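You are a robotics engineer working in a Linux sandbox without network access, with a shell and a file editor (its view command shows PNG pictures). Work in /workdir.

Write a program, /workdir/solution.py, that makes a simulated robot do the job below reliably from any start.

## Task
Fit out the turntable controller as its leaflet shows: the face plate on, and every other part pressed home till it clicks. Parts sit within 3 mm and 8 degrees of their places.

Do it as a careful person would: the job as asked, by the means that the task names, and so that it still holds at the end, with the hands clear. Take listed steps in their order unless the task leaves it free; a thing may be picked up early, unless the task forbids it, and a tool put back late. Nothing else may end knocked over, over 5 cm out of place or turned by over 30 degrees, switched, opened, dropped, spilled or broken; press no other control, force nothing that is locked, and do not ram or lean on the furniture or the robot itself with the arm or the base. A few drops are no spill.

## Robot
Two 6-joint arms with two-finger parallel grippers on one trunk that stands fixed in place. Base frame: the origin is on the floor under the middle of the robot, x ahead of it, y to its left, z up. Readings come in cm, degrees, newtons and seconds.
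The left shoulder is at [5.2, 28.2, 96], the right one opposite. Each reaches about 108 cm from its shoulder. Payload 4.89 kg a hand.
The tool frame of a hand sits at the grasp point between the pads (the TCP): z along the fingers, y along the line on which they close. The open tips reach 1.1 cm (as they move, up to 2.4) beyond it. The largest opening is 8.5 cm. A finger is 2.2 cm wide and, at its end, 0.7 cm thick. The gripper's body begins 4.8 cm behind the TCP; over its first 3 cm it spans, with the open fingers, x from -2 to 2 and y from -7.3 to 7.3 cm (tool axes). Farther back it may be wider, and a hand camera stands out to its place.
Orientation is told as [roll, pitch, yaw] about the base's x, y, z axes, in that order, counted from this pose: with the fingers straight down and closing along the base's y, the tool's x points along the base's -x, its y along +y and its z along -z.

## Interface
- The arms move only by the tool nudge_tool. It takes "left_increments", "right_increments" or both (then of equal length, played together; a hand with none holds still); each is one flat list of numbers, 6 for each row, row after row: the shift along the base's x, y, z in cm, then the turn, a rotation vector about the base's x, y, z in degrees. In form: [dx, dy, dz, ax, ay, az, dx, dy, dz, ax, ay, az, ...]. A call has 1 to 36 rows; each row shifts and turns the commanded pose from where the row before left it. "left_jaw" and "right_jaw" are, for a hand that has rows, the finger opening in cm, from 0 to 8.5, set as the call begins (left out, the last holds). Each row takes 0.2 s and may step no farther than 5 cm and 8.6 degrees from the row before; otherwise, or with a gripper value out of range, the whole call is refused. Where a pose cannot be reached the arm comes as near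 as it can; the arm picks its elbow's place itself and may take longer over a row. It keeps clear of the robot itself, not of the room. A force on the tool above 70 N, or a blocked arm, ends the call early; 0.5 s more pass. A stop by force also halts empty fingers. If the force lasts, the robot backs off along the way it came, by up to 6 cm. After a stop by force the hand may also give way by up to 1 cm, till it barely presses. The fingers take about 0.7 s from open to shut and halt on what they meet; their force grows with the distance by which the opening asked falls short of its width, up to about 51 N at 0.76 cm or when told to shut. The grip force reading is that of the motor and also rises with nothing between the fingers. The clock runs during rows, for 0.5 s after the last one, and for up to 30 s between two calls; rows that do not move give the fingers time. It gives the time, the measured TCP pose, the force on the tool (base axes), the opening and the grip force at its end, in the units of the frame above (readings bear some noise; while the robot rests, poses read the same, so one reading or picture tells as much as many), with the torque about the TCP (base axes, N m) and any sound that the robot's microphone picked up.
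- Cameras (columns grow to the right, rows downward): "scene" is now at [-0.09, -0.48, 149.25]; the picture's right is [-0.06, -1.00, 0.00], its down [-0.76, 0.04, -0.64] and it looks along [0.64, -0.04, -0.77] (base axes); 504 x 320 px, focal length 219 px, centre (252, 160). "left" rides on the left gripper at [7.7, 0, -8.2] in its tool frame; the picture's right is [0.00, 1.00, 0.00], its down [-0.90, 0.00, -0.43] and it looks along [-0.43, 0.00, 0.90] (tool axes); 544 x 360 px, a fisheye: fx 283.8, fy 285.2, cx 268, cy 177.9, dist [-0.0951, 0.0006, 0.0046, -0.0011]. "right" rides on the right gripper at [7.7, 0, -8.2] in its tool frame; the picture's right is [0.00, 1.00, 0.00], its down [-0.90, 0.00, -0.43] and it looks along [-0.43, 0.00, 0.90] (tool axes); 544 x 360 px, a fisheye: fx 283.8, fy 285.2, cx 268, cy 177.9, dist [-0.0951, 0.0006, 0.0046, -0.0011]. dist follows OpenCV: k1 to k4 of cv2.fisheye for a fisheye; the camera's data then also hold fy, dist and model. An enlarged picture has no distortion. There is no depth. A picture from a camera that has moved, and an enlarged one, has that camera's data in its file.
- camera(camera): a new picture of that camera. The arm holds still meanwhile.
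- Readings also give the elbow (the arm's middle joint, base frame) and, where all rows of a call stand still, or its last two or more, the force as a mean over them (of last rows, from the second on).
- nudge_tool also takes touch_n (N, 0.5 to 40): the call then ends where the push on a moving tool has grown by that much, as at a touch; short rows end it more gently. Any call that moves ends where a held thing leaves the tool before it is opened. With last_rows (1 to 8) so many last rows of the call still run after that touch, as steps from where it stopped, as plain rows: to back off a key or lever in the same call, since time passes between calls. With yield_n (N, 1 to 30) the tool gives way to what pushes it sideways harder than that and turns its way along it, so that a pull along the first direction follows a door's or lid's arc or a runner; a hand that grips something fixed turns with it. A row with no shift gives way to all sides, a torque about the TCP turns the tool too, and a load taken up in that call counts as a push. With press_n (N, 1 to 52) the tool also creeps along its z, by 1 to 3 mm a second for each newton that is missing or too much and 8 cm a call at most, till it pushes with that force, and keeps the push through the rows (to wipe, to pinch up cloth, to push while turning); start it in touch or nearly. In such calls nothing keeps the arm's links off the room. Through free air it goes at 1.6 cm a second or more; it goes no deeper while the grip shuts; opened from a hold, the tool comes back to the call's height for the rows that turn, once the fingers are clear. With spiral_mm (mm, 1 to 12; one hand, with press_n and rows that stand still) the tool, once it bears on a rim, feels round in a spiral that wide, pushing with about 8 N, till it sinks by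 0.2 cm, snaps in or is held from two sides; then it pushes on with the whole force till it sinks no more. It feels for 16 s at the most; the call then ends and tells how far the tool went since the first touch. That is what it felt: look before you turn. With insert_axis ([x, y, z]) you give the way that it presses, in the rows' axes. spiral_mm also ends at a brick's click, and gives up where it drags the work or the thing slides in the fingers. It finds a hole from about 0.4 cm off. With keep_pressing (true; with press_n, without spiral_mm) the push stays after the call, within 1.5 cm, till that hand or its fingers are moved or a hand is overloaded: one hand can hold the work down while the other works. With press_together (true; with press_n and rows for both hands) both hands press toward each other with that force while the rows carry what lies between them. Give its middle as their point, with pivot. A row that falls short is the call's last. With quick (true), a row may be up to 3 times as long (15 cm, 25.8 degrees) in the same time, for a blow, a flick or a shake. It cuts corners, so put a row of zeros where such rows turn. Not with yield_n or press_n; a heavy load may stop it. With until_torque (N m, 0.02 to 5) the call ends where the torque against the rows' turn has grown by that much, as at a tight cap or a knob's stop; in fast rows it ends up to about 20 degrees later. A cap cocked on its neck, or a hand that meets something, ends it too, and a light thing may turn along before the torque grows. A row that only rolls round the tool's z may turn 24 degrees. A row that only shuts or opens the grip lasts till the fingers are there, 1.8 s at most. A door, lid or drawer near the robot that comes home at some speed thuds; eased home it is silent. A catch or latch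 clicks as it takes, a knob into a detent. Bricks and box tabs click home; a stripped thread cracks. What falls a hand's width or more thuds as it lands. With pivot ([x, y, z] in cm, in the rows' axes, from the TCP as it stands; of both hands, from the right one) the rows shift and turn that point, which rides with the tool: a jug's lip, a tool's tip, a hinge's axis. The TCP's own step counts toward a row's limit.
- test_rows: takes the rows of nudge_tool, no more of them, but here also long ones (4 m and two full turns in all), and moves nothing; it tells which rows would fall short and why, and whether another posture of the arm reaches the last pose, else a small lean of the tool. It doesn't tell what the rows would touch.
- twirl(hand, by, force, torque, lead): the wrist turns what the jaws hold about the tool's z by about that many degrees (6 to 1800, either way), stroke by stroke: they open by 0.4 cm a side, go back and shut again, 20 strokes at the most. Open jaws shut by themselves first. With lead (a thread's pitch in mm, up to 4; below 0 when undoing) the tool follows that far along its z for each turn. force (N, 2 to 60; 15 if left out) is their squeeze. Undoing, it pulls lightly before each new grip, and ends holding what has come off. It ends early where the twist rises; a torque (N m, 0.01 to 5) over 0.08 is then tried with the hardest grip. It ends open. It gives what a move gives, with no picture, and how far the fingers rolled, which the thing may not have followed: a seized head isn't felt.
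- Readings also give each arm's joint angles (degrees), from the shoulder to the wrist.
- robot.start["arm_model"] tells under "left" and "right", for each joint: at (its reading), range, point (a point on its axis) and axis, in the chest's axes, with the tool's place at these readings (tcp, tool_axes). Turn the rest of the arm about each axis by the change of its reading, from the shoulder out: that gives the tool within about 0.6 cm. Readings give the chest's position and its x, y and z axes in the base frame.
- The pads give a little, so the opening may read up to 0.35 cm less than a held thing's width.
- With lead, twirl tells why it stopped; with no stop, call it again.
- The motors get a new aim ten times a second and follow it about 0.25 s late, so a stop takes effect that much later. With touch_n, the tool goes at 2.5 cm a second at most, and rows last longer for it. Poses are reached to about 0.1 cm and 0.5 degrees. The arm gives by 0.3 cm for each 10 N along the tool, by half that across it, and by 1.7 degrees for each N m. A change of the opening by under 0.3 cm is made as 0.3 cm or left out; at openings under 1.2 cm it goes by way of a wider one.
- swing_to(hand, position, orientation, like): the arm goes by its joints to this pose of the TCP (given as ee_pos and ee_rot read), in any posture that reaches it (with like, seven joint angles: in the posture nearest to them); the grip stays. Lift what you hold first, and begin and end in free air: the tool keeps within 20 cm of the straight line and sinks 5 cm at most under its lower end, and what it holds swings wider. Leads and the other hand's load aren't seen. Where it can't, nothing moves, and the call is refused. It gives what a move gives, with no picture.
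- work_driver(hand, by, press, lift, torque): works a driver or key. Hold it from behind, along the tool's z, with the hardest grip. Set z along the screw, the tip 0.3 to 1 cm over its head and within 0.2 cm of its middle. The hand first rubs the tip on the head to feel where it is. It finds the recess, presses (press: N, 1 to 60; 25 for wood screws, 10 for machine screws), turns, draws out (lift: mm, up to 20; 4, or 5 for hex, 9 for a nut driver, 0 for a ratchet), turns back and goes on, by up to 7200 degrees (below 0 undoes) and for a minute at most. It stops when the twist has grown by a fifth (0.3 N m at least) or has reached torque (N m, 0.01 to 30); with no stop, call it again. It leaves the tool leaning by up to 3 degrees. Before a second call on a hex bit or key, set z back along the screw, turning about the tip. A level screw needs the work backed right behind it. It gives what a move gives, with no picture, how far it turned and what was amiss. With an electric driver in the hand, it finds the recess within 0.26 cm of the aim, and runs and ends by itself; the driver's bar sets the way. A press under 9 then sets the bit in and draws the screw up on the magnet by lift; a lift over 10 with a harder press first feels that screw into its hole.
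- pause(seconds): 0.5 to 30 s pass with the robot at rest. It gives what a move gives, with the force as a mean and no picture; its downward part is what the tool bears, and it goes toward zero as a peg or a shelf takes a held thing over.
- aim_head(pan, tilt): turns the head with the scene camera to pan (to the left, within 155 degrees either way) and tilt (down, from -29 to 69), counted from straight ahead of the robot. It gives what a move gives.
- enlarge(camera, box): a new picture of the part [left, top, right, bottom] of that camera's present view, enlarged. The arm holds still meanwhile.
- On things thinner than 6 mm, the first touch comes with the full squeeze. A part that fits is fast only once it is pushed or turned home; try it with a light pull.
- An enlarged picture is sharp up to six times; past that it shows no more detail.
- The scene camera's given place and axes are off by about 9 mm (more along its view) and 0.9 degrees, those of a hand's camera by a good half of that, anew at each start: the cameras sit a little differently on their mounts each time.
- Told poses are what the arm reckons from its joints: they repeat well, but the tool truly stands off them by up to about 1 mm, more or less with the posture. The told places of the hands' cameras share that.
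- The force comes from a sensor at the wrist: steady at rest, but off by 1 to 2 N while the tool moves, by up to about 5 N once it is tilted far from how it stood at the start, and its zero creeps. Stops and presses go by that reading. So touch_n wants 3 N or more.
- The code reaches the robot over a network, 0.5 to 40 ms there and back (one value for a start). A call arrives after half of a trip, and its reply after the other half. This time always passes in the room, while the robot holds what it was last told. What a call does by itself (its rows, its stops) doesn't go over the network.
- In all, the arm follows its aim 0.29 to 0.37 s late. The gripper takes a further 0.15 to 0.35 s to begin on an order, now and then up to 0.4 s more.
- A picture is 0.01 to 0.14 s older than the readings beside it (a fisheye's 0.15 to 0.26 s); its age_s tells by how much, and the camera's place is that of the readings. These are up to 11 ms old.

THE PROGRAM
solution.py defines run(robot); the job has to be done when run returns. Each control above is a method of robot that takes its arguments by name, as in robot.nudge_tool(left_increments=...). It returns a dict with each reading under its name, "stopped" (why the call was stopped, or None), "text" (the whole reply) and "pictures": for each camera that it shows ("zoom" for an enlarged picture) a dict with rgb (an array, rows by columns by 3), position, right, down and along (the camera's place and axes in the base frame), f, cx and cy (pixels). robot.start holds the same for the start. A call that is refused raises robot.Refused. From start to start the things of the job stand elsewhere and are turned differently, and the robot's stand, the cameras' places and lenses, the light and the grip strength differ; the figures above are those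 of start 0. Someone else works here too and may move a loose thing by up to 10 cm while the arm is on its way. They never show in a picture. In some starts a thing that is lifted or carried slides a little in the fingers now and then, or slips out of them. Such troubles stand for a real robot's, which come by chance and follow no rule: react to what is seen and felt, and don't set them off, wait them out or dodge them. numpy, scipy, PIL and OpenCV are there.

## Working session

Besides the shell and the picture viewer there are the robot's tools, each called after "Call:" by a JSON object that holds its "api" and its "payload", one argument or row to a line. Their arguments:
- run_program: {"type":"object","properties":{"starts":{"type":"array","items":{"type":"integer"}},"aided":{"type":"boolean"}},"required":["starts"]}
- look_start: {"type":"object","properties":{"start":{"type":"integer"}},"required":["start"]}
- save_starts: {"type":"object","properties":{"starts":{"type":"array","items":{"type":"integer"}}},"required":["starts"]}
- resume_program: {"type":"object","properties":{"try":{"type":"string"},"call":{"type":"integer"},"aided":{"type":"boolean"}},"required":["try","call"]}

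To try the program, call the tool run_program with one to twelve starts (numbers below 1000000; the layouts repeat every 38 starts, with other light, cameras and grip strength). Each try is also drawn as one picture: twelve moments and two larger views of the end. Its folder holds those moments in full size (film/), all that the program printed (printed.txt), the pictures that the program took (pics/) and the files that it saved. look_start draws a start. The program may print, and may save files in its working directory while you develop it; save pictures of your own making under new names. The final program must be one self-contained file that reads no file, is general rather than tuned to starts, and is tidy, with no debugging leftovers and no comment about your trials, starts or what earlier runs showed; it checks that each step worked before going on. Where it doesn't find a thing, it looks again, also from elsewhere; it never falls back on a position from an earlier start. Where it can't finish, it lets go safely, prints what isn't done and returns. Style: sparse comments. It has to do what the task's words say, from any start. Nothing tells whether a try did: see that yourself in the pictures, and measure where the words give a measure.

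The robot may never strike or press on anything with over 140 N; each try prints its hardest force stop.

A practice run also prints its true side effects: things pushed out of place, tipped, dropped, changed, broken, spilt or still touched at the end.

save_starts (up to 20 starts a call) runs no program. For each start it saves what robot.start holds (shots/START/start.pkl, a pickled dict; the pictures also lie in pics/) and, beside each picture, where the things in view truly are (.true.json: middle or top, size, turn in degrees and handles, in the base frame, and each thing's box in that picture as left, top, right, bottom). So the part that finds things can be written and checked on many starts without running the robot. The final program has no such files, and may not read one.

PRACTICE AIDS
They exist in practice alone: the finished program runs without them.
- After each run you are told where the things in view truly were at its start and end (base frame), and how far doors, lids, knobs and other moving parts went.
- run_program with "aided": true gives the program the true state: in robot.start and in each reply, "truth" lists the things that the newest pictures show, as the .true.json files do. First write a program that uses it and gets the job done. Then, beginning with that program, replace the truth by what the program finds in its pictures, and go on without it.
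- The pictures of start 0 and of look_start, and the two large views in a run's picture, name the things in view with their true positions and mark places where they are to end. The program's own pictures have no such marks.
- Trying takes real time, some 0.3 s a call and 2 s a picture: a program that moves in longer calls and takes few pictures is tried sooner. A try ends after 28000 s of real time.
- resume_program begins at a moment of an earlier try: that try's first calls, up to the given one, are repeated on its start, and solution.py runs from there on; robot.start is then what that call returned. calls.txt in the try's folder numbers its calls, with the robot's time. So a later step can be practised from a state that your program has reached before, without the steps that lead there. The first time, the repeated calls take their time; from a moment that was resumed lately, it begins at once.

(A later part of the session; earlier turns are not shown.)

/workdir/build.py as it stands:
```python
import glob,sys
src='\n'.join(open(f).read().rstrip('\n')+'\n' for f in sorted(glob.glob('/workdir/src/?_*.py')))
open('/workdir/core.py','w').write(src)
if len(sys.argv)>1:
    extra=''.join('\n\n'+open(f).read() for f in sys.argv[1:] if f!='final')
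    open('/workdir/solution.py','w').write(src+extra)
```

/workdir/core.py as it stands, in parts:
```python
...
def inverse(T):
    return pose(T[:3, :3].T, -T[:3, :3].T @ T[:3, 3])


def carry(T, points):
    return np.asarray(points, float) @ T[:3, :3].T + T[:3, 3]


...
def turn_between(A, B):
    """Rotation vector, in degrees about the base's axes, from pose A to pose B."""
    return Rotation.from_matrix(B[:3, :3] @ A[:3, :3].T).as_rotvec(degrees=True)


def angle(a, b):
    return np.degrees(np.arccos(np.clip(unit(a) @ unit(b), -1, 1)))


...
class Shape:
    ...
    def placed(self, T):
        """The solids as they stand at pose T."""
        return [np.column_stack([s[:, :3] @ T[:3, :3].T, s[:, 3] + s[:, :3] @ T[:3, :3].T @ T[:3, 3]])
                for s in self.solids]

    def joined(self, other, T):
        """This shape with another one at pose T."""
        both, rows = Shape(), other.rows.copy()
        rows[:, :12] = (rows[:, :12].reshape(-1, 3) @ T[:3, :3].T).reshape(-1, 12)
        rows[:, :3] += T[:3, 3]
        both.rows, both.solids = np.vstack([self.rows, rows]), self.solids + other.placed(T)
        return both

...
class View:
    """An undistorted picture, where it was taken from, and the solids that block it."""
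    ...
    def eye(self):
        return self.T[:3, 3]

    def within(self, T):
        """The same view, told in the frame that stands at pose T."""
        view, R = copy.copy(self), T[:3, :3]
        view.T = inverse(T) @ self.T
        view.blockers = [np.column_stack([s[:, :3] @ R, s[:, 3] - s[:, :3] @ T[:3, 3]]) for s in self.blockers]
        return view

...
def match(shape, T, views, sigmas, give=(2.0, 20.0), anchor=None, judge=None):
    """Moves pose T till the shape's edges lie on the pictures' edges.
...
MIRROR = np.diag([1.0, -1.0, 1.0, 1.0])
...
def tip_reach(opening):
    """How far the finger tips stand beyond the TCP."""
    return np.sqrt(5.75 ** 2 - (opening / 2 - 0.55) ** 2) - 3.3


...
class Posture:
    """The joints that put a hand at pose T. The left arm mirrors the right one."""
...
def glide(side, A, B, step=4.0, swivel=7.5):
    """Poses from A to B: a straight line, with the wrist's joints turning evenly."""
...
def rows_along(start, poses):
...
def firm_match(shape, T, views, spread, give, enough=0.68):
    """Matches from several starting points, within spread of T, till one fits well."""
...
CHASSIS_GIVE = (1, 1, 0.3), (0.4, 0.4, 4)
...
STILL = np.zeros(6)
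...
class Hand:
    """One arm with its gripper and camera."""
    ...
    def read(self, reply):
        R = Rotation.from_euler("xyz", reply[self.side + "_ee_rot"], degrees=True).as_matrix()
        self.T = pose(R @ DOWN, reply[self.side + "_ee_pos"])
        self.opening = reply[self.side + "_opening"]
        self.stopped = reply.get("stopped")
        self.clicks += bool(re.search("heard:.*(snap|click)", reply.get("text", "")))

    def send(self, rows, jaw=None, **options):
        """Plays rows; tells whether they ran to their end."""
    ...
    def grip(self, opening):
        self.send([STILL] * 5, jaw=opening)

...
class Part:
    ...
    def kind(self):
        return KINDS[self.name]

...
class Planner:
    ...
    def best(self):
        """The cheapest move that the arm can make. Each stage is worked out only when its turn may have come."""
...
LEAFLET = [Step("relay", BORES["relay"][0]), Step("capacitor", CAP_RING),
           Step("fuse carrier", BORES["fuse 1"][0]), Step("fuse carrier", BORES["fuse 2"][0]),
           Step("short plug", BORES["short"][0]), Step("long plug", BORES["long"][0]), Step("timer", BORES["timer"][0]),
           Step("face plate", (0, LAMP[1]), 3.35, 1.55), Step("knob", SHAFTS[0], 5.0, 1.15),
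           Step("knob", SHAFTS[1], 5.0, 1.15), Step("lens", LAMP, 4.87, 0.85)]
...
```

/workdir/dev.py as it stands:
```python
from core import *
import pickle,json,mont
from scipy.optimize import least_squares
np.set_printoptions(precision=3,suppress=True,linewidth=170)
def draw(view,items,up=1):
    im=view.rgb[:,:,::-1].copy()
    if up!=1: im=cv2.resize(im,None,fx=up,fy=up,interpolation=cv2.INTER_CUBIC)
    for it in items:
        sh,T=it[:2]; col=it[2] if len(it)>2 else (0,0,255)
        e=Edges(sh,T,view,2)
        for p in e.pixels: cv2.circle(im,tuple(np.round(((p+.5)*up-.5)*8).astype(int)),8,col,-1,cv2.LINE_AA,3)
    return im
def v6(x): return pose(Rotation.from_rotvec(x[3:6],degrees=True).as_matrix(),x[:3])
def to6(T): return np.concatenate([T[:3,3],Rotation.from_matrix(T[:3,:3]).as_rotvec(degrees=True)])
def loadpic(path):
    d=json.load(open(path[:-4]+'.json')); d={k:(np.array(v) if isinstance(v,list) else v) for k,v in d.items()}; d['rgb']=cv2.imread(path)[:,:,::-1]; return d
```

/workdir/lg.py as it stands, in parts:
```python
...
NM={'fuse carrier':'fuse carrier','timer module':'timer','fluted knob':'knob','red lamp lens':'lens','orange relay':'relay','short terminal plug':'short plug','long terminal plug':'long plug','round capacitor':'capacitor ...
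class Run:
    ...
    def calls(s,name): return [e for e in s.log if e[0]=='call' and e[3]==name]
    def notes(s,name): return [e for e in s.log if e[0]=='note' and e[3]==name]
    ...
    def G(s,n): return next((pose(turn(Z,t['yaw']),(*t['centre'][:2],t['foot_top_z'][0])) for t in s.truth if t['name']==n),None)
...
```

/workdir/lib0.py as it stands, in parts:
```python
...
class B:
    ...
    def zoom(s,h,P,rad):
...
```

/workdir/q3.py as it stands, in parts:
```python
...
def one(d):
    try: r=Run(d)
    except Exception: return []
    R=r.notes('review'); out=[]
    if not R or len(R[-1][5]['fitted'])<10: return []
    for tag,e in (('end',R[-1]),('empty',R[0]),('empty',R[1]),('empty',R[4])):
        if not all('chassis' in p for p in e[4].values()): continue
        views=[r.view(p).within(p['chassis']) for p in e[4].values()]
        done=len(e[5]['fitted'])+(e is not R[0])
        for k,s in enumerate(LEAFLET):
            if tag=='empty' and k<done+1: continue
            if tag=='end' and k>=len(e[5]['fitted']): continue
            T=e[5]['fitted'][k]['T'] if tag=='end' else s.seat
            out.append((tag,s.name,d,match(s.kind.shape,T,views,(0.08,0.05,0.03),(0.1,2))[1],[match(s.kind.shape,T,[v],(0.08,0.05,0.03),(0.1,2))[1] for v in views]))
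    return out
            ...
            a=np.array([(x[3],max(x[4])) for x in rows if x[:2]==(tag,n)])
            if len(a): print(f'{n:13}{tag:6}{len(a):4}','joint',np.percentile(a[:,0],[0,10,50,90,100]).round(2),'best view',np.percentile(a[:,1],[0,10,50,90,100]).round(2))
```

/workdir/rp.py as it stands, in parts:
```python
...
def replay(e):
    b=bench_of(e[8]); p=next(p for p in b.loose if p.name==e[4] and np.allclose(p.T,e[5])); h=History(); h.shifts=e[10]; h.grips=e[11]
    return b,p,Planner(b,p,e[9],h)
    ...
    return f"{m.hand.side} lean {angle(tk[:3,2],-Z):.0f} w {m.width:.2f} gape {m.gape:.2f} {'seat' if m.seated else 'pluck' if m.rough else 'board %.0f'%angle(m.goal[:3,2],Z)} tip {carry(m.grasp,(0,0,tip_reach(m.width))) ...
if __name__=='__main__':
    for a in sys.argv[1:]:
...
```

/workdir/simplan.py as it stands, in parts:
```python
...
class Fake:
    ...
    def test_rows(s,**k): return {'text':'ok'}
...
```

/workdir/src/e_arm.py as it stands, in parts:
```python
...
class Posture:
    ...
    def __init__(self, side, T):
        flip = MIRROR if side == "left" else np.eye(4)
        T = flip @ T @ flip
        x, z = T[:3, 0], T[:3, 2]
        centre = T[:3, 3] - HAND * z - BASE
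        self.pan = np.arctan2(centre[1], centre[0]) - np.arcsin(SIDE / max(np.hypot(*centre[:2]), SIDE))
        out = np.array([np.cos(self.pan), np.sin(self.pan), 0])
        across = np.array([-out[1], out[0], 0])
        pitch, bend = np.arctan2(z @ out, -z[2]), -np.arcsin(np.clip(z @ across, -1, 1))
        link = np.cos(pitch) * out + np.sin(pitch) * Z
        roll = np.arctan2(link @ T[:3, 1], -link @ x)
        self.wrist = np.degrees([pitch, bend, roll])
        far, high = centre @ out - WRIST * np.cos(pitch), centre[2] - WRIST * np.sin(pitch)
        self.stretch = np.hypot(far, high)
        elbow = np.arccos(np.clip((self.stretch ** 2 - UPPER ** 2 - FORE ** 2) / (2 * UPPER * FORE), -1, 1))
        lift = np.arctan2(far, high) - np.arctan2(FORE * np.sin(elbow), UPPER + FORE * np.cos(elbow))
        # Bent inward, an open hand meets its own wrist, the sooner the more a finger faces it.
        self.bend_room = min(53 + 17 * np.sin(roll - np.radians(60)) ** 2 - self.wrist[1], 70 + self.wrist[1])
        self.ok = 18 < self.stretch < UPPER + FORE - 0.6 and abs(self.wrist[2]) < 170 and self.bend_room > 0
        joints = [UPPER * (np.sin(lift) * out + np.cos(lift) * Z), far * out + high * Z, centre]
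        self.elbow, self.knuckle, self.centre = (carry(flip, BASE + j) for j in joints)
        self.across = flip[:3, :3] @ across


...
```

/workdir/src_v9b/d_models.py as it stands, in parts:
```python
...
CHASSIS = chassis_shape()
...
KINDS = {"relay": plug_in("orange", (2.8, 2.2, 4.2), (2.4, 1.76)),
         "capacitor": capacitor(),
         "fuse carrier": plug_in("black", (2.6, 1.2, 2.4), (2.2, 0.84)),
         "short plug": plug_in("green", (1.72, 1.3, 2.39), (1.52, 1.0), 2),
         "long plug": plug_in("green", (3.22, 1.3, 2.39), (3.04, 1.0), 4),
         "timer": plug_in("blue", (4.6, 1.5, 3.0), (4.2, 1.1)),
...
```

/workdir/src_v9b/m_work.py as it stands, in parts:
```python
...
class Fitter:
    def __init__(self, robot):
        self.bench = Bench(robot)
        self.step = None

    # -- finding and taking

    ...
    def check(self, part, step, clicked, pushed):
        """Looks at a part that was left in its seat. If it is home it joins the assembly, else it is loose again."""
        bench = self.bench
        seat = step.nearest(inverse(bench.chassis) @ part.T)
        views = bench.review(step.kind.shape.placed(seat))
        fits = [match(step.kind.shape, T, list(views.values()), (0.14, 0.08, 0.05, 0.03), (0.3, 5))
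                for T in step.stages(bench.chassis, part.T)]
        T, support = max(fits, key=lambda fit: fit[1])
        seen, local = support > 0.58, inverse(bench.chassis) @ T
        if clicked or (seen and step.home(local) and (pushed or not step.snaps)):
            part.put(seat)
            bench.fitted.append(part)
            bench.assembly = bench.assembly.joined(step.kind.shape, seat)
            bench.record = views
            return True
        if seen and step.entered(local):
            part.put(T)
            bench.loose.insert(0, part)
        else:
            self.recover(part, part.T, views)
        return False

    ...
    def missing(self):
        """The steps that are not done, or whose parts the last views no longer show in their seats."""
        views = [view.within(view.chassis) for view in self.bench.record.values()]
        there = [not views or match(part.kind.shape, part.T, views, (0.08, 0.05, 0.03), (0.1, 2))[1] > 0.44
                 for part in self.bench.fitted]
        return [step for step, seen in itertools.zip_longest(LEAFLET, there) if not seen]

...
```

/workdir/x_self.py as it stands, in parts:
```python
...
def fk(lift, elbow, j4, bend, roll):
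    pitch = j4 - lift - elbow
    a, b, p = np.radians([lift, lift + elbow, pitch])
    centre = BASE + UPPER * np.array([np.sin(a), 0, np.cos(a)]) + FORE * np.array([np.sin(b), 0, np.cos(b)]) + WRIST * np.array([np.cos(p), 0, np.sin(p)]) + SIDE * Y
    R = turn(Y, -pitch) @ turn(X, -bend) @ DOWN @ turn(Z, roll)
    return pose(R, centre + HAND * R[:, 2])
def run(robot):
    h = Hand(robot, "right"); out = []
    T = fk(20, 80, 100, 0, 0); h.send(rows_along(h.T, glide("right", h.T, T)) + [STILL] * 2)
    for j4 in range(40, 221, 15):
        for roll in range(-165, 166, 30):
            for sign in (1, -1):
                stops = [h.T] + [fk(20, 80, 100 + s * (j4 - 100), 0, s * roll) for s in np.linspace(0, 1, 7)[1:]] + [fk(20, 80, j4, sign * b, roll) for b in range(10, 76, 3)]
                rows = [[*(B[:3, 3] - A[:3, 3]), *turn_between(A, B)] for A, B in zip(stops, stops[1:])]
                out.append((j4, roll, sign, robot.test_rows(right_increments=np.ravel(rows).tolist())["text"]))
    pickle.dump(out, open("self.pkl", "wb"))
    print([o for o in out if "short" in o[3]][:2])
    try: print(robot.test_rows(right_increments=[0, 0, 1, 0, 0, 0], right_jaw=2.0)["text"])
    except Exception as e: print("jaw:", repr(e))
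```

View /workdir/pics/m.png

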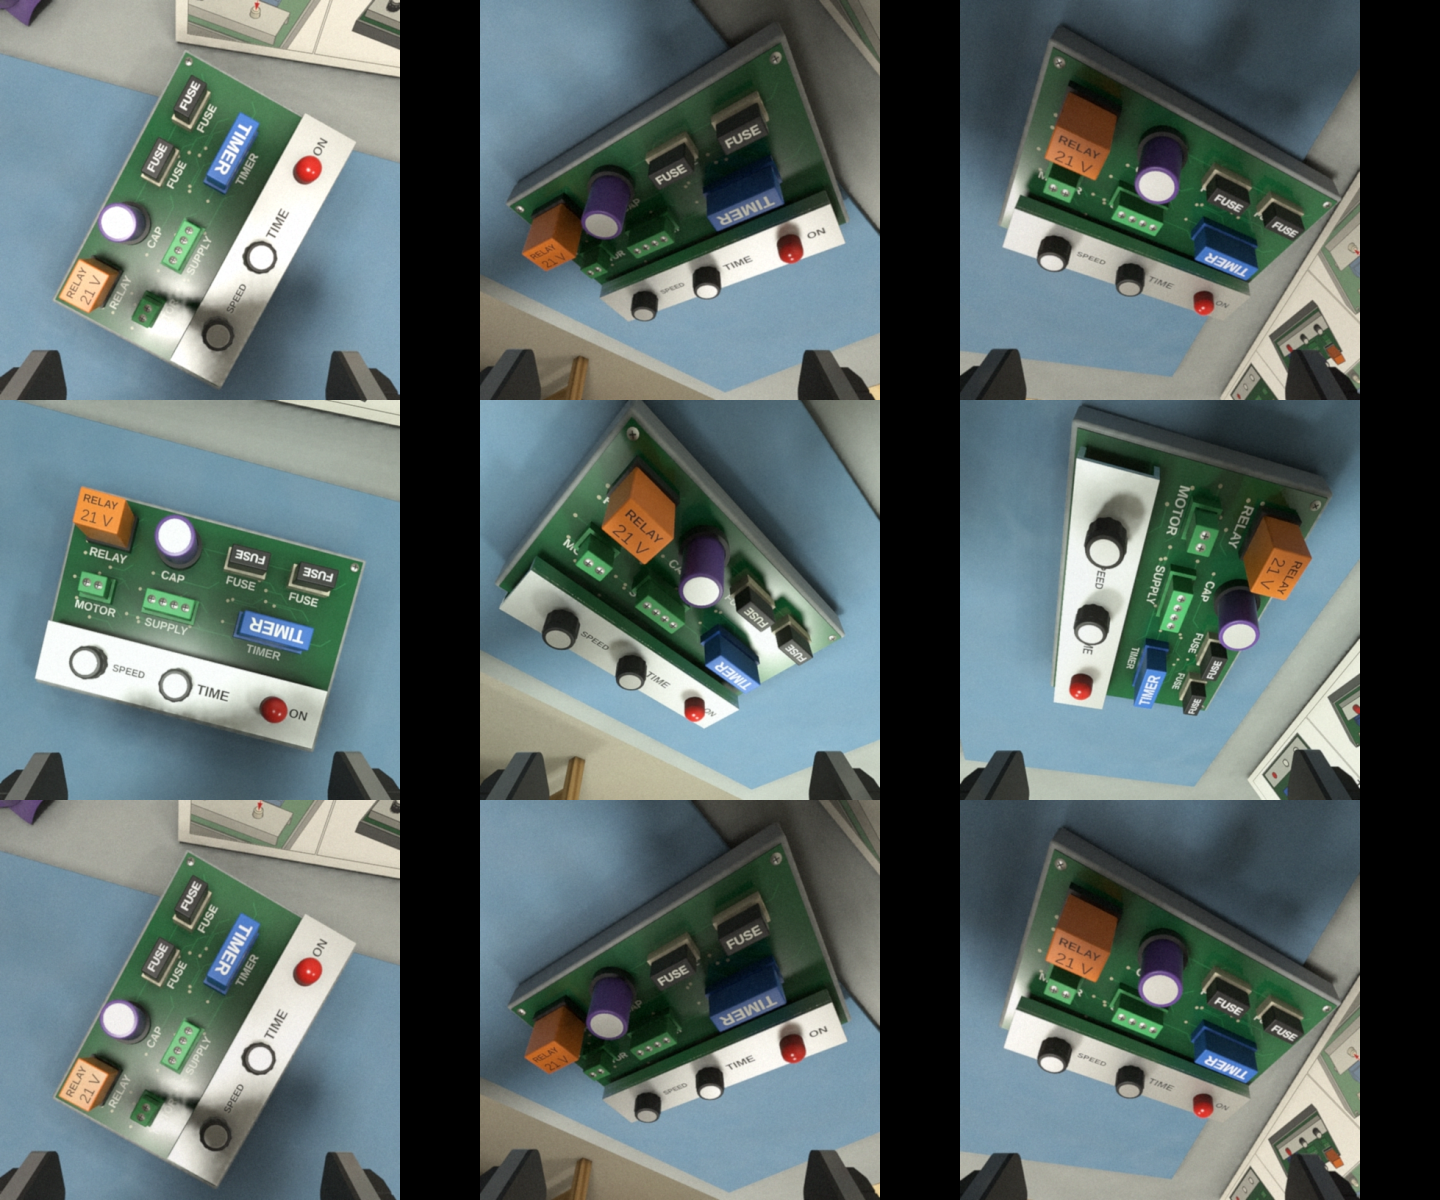

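```bash
cd /workdir && cat > q4.py <<'E'
from lg import *
for st in (30400,30563):
  r=Run(f'runs/041_start{st}'); e=r.notes('review')[-1]; corr=r.calls('calibration')[0][5][0]; C=e[5]['chassis']
  A=CHASSIS
  for p in e[5]['fitted']:
      if p['name']!='capacitor': A=A.joined(KINDS[p['name']].shape,p['T'])
  step=LEAFLET[1]
  for d in(f'runs/040_start{st}',f'runs/041_start{st}'):
    fs=sorted((f for f in glob.glob(d+'/pics/*zoom.png')),key=lambda f:int(os.path.basename(f).split('_')[0]))
    for tag,sel in(('end',fs[-3:]),):
      views=[View(loadpic(f),corr,[],np.zeros(2)) for f in sel]
      sh=copy.copy(A); sh.solids=sh.solids+step.kind.shape.placed(step.seat)
      T,s=firm_match(sh,C,views,0.3,CHASSIS_GIVE,0.5)
      for v in views:
          seen,_=match(sh,T,[v],(0.12,0.07,0.04,0.03),(0.2,0.5)); v.T=T@inverse(seen)@v.T; v.blockers+=A.placed(T)
      vs=[v.within(T) for v in views]
      for sc,give in(((0.08,0.05,0.03),(0.1,2)),((0.14,0.08,0.05,0.03),(0.3,5)),((0.25,0.14,0.08,0.05,0.03),(0.3,5))):
          U,su=match(step.kind.shape,step.seat,vs,sc,give)
          print(d,'chassis %.2f'%s,sc[0],'support %.2f'%su,'foot',(U[:3,3]-step.seat[:3,3]).round(2),'mid',(carry(U,step.kind.middle)-carry(step.seat,step.kind.middle)).round(2),'tilt %.1f'%angle(U[:3,2],Z))
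E
python3 q4.py; sed -n 60,66p src/d_models.py; grep -n "CAP_RING" src/d_models.py
```

```text
runs/040_start30400 chassis 0.57 0.08 support 0.38 foot [-0.1  -0.    0.12] mid [-0.08  0.02  0.12] tilt 0.9
runs/040_start30400 chassis 0.57 0.14 support 0.69 foot [0.01 0.03 0.19] mid [-0.12 -0.03  0.18] tilt 4.4
runs/040_start30400 chassis 0.57 0.25 support 0.69 foot [0.01 0.03 0.19] mid [-0.12 -0.03  0.18] tilt 4.4
runs/041_start30400 chassis 0.60 0.08 support 0.74 foot [0.02 0.01 0.1 ] mid [-0.01 -0.04  0.1 ] tilt 1.5
runs/041_start30400 chassis 0.60 0.14 support 0.74 foot [0.02 0.02 0.1 ] mid [-0.01 -0.03  0.1 ] tilt 1.7
runs/041_start30400 chassis 0.60 0.25 support 0.74 foot [0.02 0.02 0.1 ] mid [-0.01 -0.03  0.1 ] tilt 1.7
runs/040_start30563 chassis 0.63 0.08 support 0.32 foot [-0.05 -0.04  0.08] mid [-0.05 -0.06  0.08] tilt 0.6
runs/040_start30563 chassis 0.63 0.14 support 0.78 foot [-0.    0.06  0.14] mid [-0.03 -0.13  0.13] tilt 5.8
runs/040_start30563 chassis 0.63 0.25 support 0.78 foot [-0.    0.06  0.14] mid [-0.03 -0.13  0.13] tilt 5.8
runs/041_start30563 chassis 0.64 0.08 support 0.76 foot [ 0.02 -0.    0.03] mid [0.01 0.01 0.03] tilt 0.3
runs/041_start30563 chassis 0.64 0.14 support 0.76 foot [ 0.04 -0.01  0.03] mid [ 0.02 -0.    0.03] tilt 0.6
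runs/041_start30563 chassis 0.64 0.25 support 0.76 foot [ 0.05 -0.02  0.03] mid [ 0.03 -0.    0.03] tilt 0.8
def capacitor():
    s = Shape(0.15).rod((0, 0), 1.24, 0, 3.9, 0.15)
    s.ring((0, 0, 3.74), 1.24, (1, 0), (0, 1), 0.16, False).ring((0, 0, 3.9), 0.99, (0, 1))
    s.ring((0, 0, 0), 1.12, (1, -1), (0, -1)).ring((0, 0, 0.15), 1.24, (1, 0), (1, -1), crease=False)
    return Kind("purple", s, (2.48, 2.48, 3.9), (0.9, 3.75), True)


8:CAP_RING, SHAFTS, LAMP = (-2.6, 4.6), ((-6.2, -4.6), (-0.4, -4.6)), (6.2, -4.6)
23:    s.ring((*CAP_RING, RIM), 1.535, (1, 0), (0, 1)).ring((*CAP_RING, RIM), 1.26, (0, 1))
24:    s.solid_box((*CAP_RING, PCB + 0.35), (2.6, 2.6, 0.7))
```

```bash
cd /workdir && cat > q5.py <<'E'
from lg import *
import collections,sys
D=collections.defaultdict(list); caps=[]
for p in sys.argv[1:]:
  for f in glob.glob(f'runs/{p}_*/log.pkl'):
    r=Run(os.path.dirname(f)); tr=r.notes('truth')
    if not tr: continue
    last={}
    for e in tr[-3:]:
        for t in e[4]:
            if t['name'] in NM and t['centre'][2]>78.3: last[t['name'],round(t['centre'][0]/2),round(t['centre'][1]/2)]=t
    for t in last.values(): D[t['name']].append(t.get('tilt',0))
    c=[t for t in last.values() if 'capac' in t['name']]
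    pl=[e for e in r.notes('plan') if e[4]=='capacitor' and e[6] and e[6]['seated']]
    if c and pl:
        m=pl[-1][6]; G=m['grasp']; caps.append((c[0]['tilt'],c[0]['centre'][2],round(angle(G[:3,2],-Z)),round(carry(G,(0,0,tip_reach(m['width'])))[2],1),r.d[5:]))
for n,v in D.items(): print(f'{n:22}',len(v),dict(sorted(collections.Counter(v).items())))
for c in sorted(caps)[::-1][:12]: print(c)
print(collections.Counter(c[2:4] for c in caps))
E
python3 q5.py 020 027 028 029 035 037 041 2>&1 | cut -c1-250
```

```text
face plate             59 {0: 59}
orange relay           60 {0: 5, 1: 20, 2: 27, 3: 5, 4: 2, 5: 1}
fuse carrier           118 {0: 34, 1: 38, 2: 23, 3: 16, 4: 6, 5: 1}
short terminal plug    59 {0: 5, 1: 27, 2: 16, 3: 10, 4: 1}
long terminal plug     59 {0: 51, 1: 6, 2: 1, 4: 1}
timer module           59 {0: 33, 1: 19, 2: 5, 3: 1, 4: 1}
round capacitor        60 {0: 43, 1: 9, 2: 5, 3: 1, 4: 1, 5: 1}
fluted knob            115 {0: 115}
red lamp lens          57 {0: 57}
(5, 79.7, 0, np.float64(1.2), '028_start1522')
(4, 79.7, 0, np.float64(1.2), '027_start1529')
(3, 79.7, 0, np.float64(1.2), '027_start1521')
(2, 79.7, 0, np.float64(1.2), '041_start30400')
(2, 79.7, 0, np.float64(1.2), '029_start1548')
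(2, 79.7, 0, np.float64(1.2), '028_start1539')
(2, 79.7, 0, np.float64(1.2), '020_start29')
(2, 79.7, 0, np.float64(1.2), '020_start10')
(1, 79.7, 8, np.float64(1.4), '035_start2086')
(1, 79.7, 0, np.float64(1.2), '041_start30481')
(1, 79.7, 0, np.float64(1.2), '035_start2048')
(1, 79.7, 0, np.float64(1.2), '029_start1539')
Counter({(0, np.float64(1.2)): 58, (8, np.float64(1.4)): 2})
```

```bash
cd /workdir && sed -i 's/match(s.kind.shape,T,views,(0.08,0.05,0.03),(0.1,2))\[1\],\[match(s.kind.shape,T,\[v\],(0.08,0.05,0.03),(0.1,2))\[1\] for v in views\]/match(s.kind.shape,T,views,(0.14,0.08,0.05,0.03),(0.3,5))[1],[match(s.kind.shape,T,views,(0.14,0.08,0.05,0.03),(0.15,4))[1]]/' q3.py && timeout 570 python3 q3.py | sed 's/joint/wide/; s/best view/medium/'
```

```text
relay        end     46 wide [0.49 0.72 0.75 0.79 0.82] medium [0.5  0.72 0.75 0.79 0.82]
capacitor    end     46 wide [0.69 0.74 0.8  0.83 0.85] medium [0.7  0.74 0.8  0.83 0.85]
capacitor    empty   46 wide [0.13 0.16 0.21 0.25 0.26] medium [0.13 0.15 0.2  0.24 0.26]
fuse carrier end     92 wide [0.58 0.65 0.72 0.78 0.81] medium [0.58 0.65 0.72 0.77 0.81]
fuse carrier empty  184 wide [0.29 0.35 0.41 0.51 0.66] medium [0.28 0.33 0.42 0.51 0.66]
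short plug   end     46 wide [0.64 0.67 0.72 0.77 0.78] medium [0.64 0.67 0.72 0.77 0.78]
short plug   empty   98 wide [0.26 0.28 0.34 0.39 0.44] medium [0.25 0.29 0.34 0.39 0.43]
long plug    end     46 wide [0.66 0.7  0.74 0.78 0.82] medium [0.66 0.7  0.74 0.78 0.82]
long plug    empty  138 wide [0.26 0.29 0.33 0.38 0.41] medium [0.25 0.29 0.33 0.38 0.41]
timer        end     46 wide [0.69 0.74 0.78 0.81 0.86] medium [0.67 0.73 0.78 0.81 0.86]
timer        empty  138 wide [0.27 0.32 0.41 0.48 0.56] medium [0.28 0.34 0.42 0.48 0.56]
face plate   end     46 wide [0.65 0.71 0.78 0.87 0.92] medium [0.65 0.71 0.78 0.87 0.92]
face plate   empty  138 wide [0.18 0.23 0.27 0.33 0.41] medium [0.18 0.23 0.27 0.33 0.41]
knob         end     92 wide [0.81 0.85 0.9  0.93 0.95] medium [0.81 0.85 0.9  0.93 0.95]
knob         empty  276 wide [0.12 0.18 0.22 0.26 0.29] medium [0.12 0.18 0.21 0.25 0.28]
lens         empty  138 wide [0.13 0.21 0.29 0.39 0.49] medium [0.14 0.19 0.29 0.34 0.49]
```

```bash
cd /workdir && python3 - <<'E'
def sub(f,a,b):
    s=open(f).read(); assert s.count(a)==1,(f,a,s.count(a)); open(f,'w').write(s.replace(a,b))
f='src/m_work.py'
sub(f,'''        self.step = None

''','''        self.step, self.seated = None, []

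''')
sub(f,'''            bench.record = views
            return True
''','''            bench.record = views
            self.seated.append(local if seen else seat)
            return True
''')
sub(f,'''        there = [not views or match(part.kind.shape, part.T, views, (0.08, 0.05, 0.03), (0.1, 2))[1] > 0.44
                 for part in self.bench.fitted]
''','''        there = [not views or match(step.kind.shape, T, views, (0.08, 0.05, 0.03), (0.1, 2))[1] > 0.44
                 for step, T in zip(LEAFLET, self.seated)]
''')
E
python3 build.py
cat > q6.py <<'E'
from rp import *
import multiprocessing as mp
def one(d):
    r=Run(d); out=[]; n=0
    for e in r.notes('plan'):
        m=e[6]
        if not m or len(e)<12: continue
        n+=1
        A=[Posture(m['hand'],T@m['grasp']) for T in (e[5],m['goal'])]
        if min(a.bend_room for a in A)<3:
            b,p,pl=replay(e); k=pl.best()
            out.append(f"{d[5:]}:{e[1]} {e[4]} was bend {[round(a.wrist[1]) for a in A]} roll {[round(a.wrist[2]) for a in A]} -> "+('NONE' if k is None else f"{k.hand.side} bend {[round(Posture(k.hand.side,T@k.grasp).wrist[1]) for T in (p.T,k.goal)]} {'seat' if k.seated else 'pluck' if k.rough else 'board %.0f'%angle(k.goal[:3,2],Z)} (was {m['hand']} {'seat' if m['seated'] else 'board %.0f'%angle(m['goal'][:3,2],Z)})"))
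    return n,out
if __name__=='__main__':
    ds=[os.path.dirname(f) for p in('025','026','027','028','029','035','037','041') for f in glob.glob(f'runs/{p}_*/log.pkl')]
    with mp.Pool(4) as P: R=P.map(one,ds)
    print(sum(n for n,_ in R),'plans'); print('\n'.join(l for _,o in R for l in o))
E
timeout 570 python3 q6.py
```

```text
1176 plans
025_start32:252 capacitor was bend [-26, 59] roll [-59, -77] -> right bend [-26, 46] board 0 (was right board 0)
025_start34:55 relay was bend [-30, 60] roll [-108, -90] -> right bend [-30, 56] board 0 (was right board 0)
025_start34:179 capacitor was bend [-6, 60] roll [-11, -81] -> right bend [-6, 56] board 0 (was right board 0)
025_start34:472 short plug was bend [23, 60] roll [131, -83] -> right bend [23, 49] board 0 (was right board 0)
025_start37:54 relay was bend [-14, 60] roll [-25, -88] -> left bend [-14, 35] board 0 (was left board 0)
025_start37:274 fuse carrier was bend [-25, 60] roll [-51, -87] -> left bend [-25, 43] board 0 (was left board 0)
025_start18:266 fuse carrier was bend [-30, 59] roll [-75, -76] -> right bend [-30, -41] board 0 (was right board 0)
025_start18:388 long plug was bend [-25, 60] roll [-129, -79] -> left bend [-25, 53] board 0 (was left board 0)
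025_start18:451 timer was bend [-30, 59] roll [-84, -78] -> right bend [-30, 53] board 0 (was right board 0)
025_start22:114 capacitor was bend [-25, 57] roll [-125, -119] -> left bend [-25, 54] board 0 (was left board 0)
025_start22:671 face plate was bend [8, 53] roll [-13, 51] -> left bend [8, 59] board 90 (was left board 90)
027_start1521:631 knob was bend [-26, 58] roll [-122, -111] -> left bend [-26, 57] board 0 (was left board 0)
027_start1527:155 capacitor was bend [28, 60] roll [153, -84] -> right bend [28, -47] board 0 (was right board 0)
027_start1524:73 relay was bend [-30, 59] roll [-92, -109] -> left bend [-30, -50] board 0 (was left board 0)
027_start1520:55 relay was bend [16, 59] roll [29, -76] -> right bend [16, -54] board 0 (was right board 0)
027_start1520:238 fuse carrier was bend [-28, 59] roll [-114, -78] -> right bend [-28, 52] board 0 (was right board 0)
027_start1528:137 capacitor was bend [-23, 57] roll [-132, -118] -> right bend [-23, 54] board 0 (was right board 0)
027_start1528:509 timer was bend [-18, 57] roll [-145, -117] -> right bend [-18, 54] board 0 (was right board 0)
027_start1523:119 capacitor was bend [-15, 60] roll [-52, -80] -> left bend [-15, 54] board 0 (was left board 0)
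027_start1523:498 long plug was bend [30, 60] roll [94, -100] -> right bend [30, -55] board 0 (was right board 0)
027_start1557:54 relay was bend [-15, 60] roll [-26, -88] -> left bend [-15, 46] board 0 (was left board 0)
027_start1557:327 fuse carrier was bend [-24, 60] roll [-52, -88] -> left bend [-24, 55] board 0 (was left board 0)
027_start1526:525 timer was bend [-24, 58] roll [-129, -113] -> left bend [-24, 47] board 0 (was left board 0)
027_start1522:454 short plug was bend [-28, 60] roll [-112, -92] -> right bend [-28, 57] board 0 (was right board 0)
027_start1529:292 fuse carrier was bend [-28, 59] roll [-113, -106] -> right bend [-28, 50] board 0 (was right board 0)
027_start1529:452 long plug was bend [-30, 60] roll [-99, -88] -> left bend [-30, 55] board 0 (was left board 0)
028_start1536:213 fuse carrier was bend [-25, 60] roll [-127, -80] -> right bend [-25, 50] board 0 (was right board 0)
028_start1536:422 long plug was bend [-19, 58] roll [-144, -112] -> right bend [-19, 52] board 0 (was right board 0)
028_start1522:119 capacitor was bend [-26, 60] roll [-124, -81] -> right bend [-26, 53] board 0 (was right board 0)
028_start1522:439 short plug was bend [-26, 60] roll [-121, -94] -> right bend [-26, 57] board 0 (was right board 0)
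028_start1538:372 long plug was bend [-25, 60] roll [-128, -79] -> left bend [-25, 53] board 0 (was left board 0)
028_start1538:435 timer was bend [-30, 59] roll [-84, -74] -> right bend [-30, -54] board 0 (was right board 0)
029_start1548:151 capacitor was bend [29, 55] roll [106, -123] -> right bend [29, -60] board 0 (was right board 0)
029_start1548:266 fuse carrier was bend [-27, 60] roll [-68, -79] -> left bend [-27, 53] board 0 (was left board 0)
029_start1548:522 timer was bend [-29, 60] roll [-108, -92] -> left bend [-29, 45] board 0 (was left board 0)
029_start1547:390 short plug was bend [-30, 56] roll [-86, -120] -> left bend [-30, 44] board 0 (was left board 0)
029_start1547:686 lens was bend [56, -15] roll [-98, -99] -> left bend [11, -51] board 90 (was left board 90)
029_start1549:55 relay was bend [-24, 59] roll [-46, -74] -> right bend [-24, 52] board 0 (was right board 0)
029_start1549:436 long plug was bend [-26, 60] roll [-60, -85] -> right bend [-26, 57] board 0 (was right board 0)
029_start1551:281 fuse carrier was bend [28, 59] roll [113, -75] -> right bend [28, 58] board 0 (was right board 0)
029_start1543:529 timer was bend [-25, 58] roll [-127, -115] -> right bend [-25, -53] board 0 (was right board 0)
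029_start1544:54 relay was bend [-2, 60] roll [-5, -84] -> right bend [-2, -52] board 0 (was right board 0)
029_start1544:133 capacitor was bend [-4, 56] roll [-146, -120] -> left bend [-4, 44] board 0 (was left board 0)
029_start1544:195 fuse carrier was bend [6, 60] roll [13, -84] -> right bend [6, -58] board 0 (was right board 0)
029_start1544:343 short plug was bend [-17, 60] roll [-25, -84] -> right bend [-17, -59] board 0 (was right board 0)
029_start1539:282 fuse carrier was bend [-29, 58] roll [-113, -114] -> right bend [-29, 58] board 0 (was right board 0)
029_start1539:619 knob was bend [-28, 60] roll [-116, -94] -> left bend [-28, 57] board 0 (was left board 0)
029_start1552:163 capacitor was bend [-28, 60] roll [-100, -83] -> right bend [-28, 55] board 0 (was right board 0)
029_start1542:115 capacitor was bend [-30, 51] roll [50, 75] -> left bend [-25, 59] board 0 (was left board 0)
029_start1545:520 timer was bend [-14, 60] roll [-25, -94] -> right bend [-14, 50] board 0 (was right board 0)
029_start1546:60 relay was bend [-20, 52] roll [-142, -133] -> left bend [-20, 55] board 0 (was left board 0)
029_start1546:159 capacitor was bend [-27, 51] roll [-63, -134] -> right bend [-27, -51] board 0 (was right board 0)
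029_start1546:221 fuse carrier was bend [-33, 60] roll [-94, -82] -> left bend [-33, 54] board 0 (was left board 0)
029_start1546:340 fuse carrier was bend [-28, 53] roll [-113, -129] -> right bend [-28, -50] board 0 (was right board 0)
029_start1550:428 long plug was bend [29, 60] roll [104, -81] -> right bend [29, -59] board 0 (was right board 0)
029_start1550:509 timer was bend [-23, 60] roll [-49, -81] -> right bend [-23, 54] board 0 (was right board 0)
035_start2075:561 timer was bend [-25, 58] roll [-127, -115] -> right bend [-25, -54] board 0 (was right board 0)
035_start2086:62 relay was bend [-30, 60] roll [-108, -90] -> right bend [-30, 56] board 0 (was right board 0)
035_start2086:411 short plug was bend [-25, 59] roll [-124, -109] -> left bend [-31, 46] board 0 (was left board 0)
035_start2086:485 long plug was bend [-16, 60] roll [-150, -85] -> right bend [-16, 57] board 0 (was right board 0)
035_start2048:59 relay was bend [-30, 60] roll [-108, -87] -> right bend [-30, 55] board 0 (was right board 0)
035_start2048:550 long plug was bend [-16, 52] roll [-151, -132] -> right bend [-16, 56] board 0 (was right board 0)
035_start2048:578 long plug was bend [-16, 56] roll [-152, -121] -> right bend [-16, 57] board 0 (was right board 0)
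035_start2124:58 relay was bend [-30, 60] roll [-108, -87] -> right bend [-30, 55] board 0 (was right board 0)
035_start2124:466 long plug was bend [-19, 60] roll [-144, -89] -> right bend [-19, 55] board 0 (was right board 0)
037_start20055:59 relay was bend [-23, 59] roll [-46, -74] -> right bend [-23, 52] board 0 (was right board 0)
037_start20055:425 long plug was bend [-26, 60] roll [-60, -85] -> right bend [-26, 57] board 0 (was right board 0)
037_start20131:58 relay was bend [-24, 56] roll [-46, -123] -> right bend [-24, 59] board 0 (was right board 0)
037_start20131:423 long plug was bend [-26, 60] roll [-59, -85] -> right bend [-26, 56] board 0 (was right board 0)
037_start20093:58 relay was bend [-22, 56] roll [-46, -123] -> right bend [-22, 52] board 0 (was right board 0)
041_start30481:205 fuse carrier was bend [24, 57] roll [51, -116] -> right bend [24, -59] board 90 (was right board 90)
041_start30481:377 short plug was bend [-28, 57] roll [-69, -115] -> right bend [-28, -49] board 0 (was right board 0)
```

```bash
cd /workdir && python3 - <<'E'
s=open('x_self.py').read(); s=s[:s.index('def run')]
s+='''def run(robot):
    for side in ("right", "left"):
        h = Hand(robot, side); F = MIRROR if side == "left" else np.eye(4)
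        def f(*a): return F @ fk(20, 80, *a) @ F
        h.send(rows_along(h.T, glide(side, h.T, f(100, 0, 0))) + [STILL] * 2)
        def limit(roll, **k):
            stops = [h.T] + [f(100 + s * 45, 40 * s, s * roll) for s in np.linspace(0, 1, 7)[1:]] + [f(145, b, roll) for b in range(46, 76)]
            rows = [[*(B[:3, 3] - A[:3, 3]), *turn_between(A, B)] for A, B in zip(stops, stops[1:])]
            m = re.search(r"\\(row (\\d+)", robot.test_rows(**{side + "_increments": np.ravel(rows).tolist()}, **k)["text"])
            return int(m[1]) + 39 if m else 99
        print(side, [(roll, limit(roll), round(Posture(side, f(145, 0, roll)).bend_room) if 0 else round(53 + 17 * np.sin(np.radians(roll - 60)) ** 2)) for roll in [*range(-160, -60, 10), *range(20, 120, 10)]])
        print("  jaw 2:", limit(-120, **{side + "_jaw": 2.0}))
        h.grip(2.0); print("  shut to 2:", limit(-120), "asked 8.5:", limit(-120, **{side + "_jaw": 8.5}))
'''
open('x_self2.py','w').write(s)
E
python3 build.py x_self2.py
```

```text
(no output)
```

Call:
{"api": "run_program", "payload": {
  "starts": [0],
  "aided": true
}}

```text
start 0: the program ran to its end; ended at 10 s after 50 calls; force stops 0; side effects: none; picture: runs/051_start0/film.png
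truly, at the start (base frame, cm): controller chassis middle [71.8, -1.3, 78.0], turned 31.0 degrees; face plate middle [47.0, 1.8, 75.6], turned -45.0 degrees; orange relay middle [60.6, 16.9, 76.0], turned -80.0 degrees; fuse carrier middle [82.5, -22.9, 75.5], turned 15.0 degrees; fuse carrier middle [68.8, -25.3, 75.5], turned -143.0 degrees; short terminal plug middle [58.1, -10.5, 75.5], turned -25.0 degrees; long terminal plug middle [48.0, 15.0, 75.5], turned -125.0 degrees; timer module middle [78.9, -12.7, 75.6], turned -172.0 degrees; round capacitor middle [48.9, 8.6, 76.1], turned -30.0 degrees; fluted knob middle [74.2, -30.0, 75.7], turned -115.0 degrees; fluted knob middle [67.5, -20.1, 75.7], turned -134.0 degrees; red lamp lens middle [89.9, -8.2, 75.7], turned -78.0 degrees; purple cloth middle [66.5, 32.8, 75.6], its own corners [[59.0, 42.5, 74.1], [71.1, 37.0, 74.1], [66.6, 22.7, 74.1], [63.5, 23.4, 74.1]], 26% lying open; blue work board middle [67.2, -5.0, 74.4], turned -45.0 degrees; controller leaflet middle [99.9, 7.0, 87.3], turned -39.0 degrees
truly, at the end (base frame, cm): controller chassis middle [71.8, -1.3, 78.0], turned 31.0 degrees; face plate middle [47.0, 1.8, 75.6], turned -45.0 degrees; orange relay middle [60.6, 16.9, 76.0], turned -80.0 degrees; fuse carrier middle [82.5, -22.9, 75.5], turned 15.0 degrees; fuse carrier middle [68.8, -25.3, 75.5], turned -143.0 degrees; short terminal plug middle [58.1, -10.5, 75.5], turned -25.0 degrees; long terminal plug middle [48.0, 15.0, 75.5], turned -125.0 degrees; timer module middle [78.9, -12.7, 75.6], turned -172.0 degrees; round capacitor middle [48.9, 8.6, 76.1], turned -30.0 degrees; fluted knob middle [74.2, -30.0, 75.7], turned -115.0 degrees; fluted knob middle [67.5, -20.1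, 75.7], turned -134.0 degrees; red lamp lens middle [89.9, -8.2, 75.7], turned -78.0 degrees; purple cloth middle [66.5, 32.8, 75.6], its own corners [[59.0, 42.5, 74.1], [71.1, 37.0, 74.1], [66.6, 22.7, 74.1], [63.5, 23.4, 74.1]], 26% lying open; blue work board middle [67.2, -5.0, 74.4], turned -45.0 degrees; controller leaflet middle [99.9, 7.0, 87.3], turned -39.0 degrees
right [(-160, 99, 60), (-150, 61, 57), (-140, 57, 55), (-130, 57, 54), (-120, 57, 53), (-110, 57, 54), (-100, 59, 55), (-90, 62, 57), (-80, 66, 60), (-70, 71, 63), (20, 99, 60), (30, 63, 57), (40, 57, 55), (50, 57, 54), (60, 57, 53), (70, 57, 54), (80, 58, 55), (90, 61, 57), (100, 65, 60), (110, 70, 63)]
  jaw 2: 57
  shut to 2: 69 asked 8.5: 69
left [(-160, 99, 60), (-150, 62, 57), (-140, 57, 55), (-130, 57, 54), (-120, 57, 53), (-110, 57, 54), (-100, 59, 55), (-90, 62, 57), (-80, 66, 60), (-70, 70, 63), (20, 99, 60), (30, 62, 57), (40, 57, 55), (50, 57, 54), (60, 57, 53), (70, 57, 54), (80, 59, 55), (90, 62, 57), (100, 66, 60), (110, 70, 63)]
  jaw 2: 57
  shut to 2: 69 asked 8.5: 69
```

```bash
cd /workdir && sed -i 's/min(53 + 17 \* np.sin(roll/min(52 + 17 * np.sin(roll/' src/e_arm.py && python3 build.py final && diff solution_036.py solution.py; python3 -m pyflakes solution.py 2>/dev/null | head; awk 'length>120' solution.py | wc -l; cp solution.py solution_052.py; rm -rf src_v9b; cp -r src src_v10; python3 -c "
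L=[5,29,34,1,6,12,21,27,32,37,22,18]
print([41040+38*k+l for k,l in enumerate(L)], 41040%38)"
```

```text
467c467,469
<         self.ok = 18 < self.stretch < UPPER + FORE - 0.6 and abs(self.wrist[2]) < 170 and abs(self.wrist[1]) < 70
---
>         # Bent inward, an open hand meets its own wrist, the sooner the more a finger faces it.
>         self.bend_room = min(52 + 17 * np.sin(roll - np.radians(60)) ** 2 - self.wrist[1], 70 + self.wrist[1])
>         self.ok = 18 < self.stretch < UPPER + FORE - 0.6 and abs(self.wrist[2]) < 170 and self.bend_room > 0
497,498c499,501
<         rows += [row / n] * n
<         start = T
---
>         if np.linalg.norm(row) > 0.1:
>             rows += [row / n] * n
>             start = T
1730c1733
<         if not arm.ok or not Posture(hand.side, shifted(T, 9 * Z)).ok:
---
>         if not arm.ok or arm.bend_room < 3 or not Posture(hand.side, shifted(T, 9 * Z)).ok:
1953c1956
<         self.step = None
---
>         self.step, self.seated = None, []
2183a2187
>             self.seated.append(local if seen else seat)
2263,2264c2267,2268
<         there = [not views or match(part.kind.shape, part.T, views, (0.08, 0.05, 0.03), (0.1, 2))[1] > 0.44
<                  for part in self.bench.fitted]
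---
>         there = [not views or match(step.kind.shape, T, views, (0.08, 0.05, 0.03), (0.1, 2))[1] > 0.44
>                  for step, T in zip(LEAFLET, self.seated)]
0
[41045, 41107, 41150, 41155, 41198, 41242, 41289, 41333, 41376, 41419, 41442, 41476] 0
```

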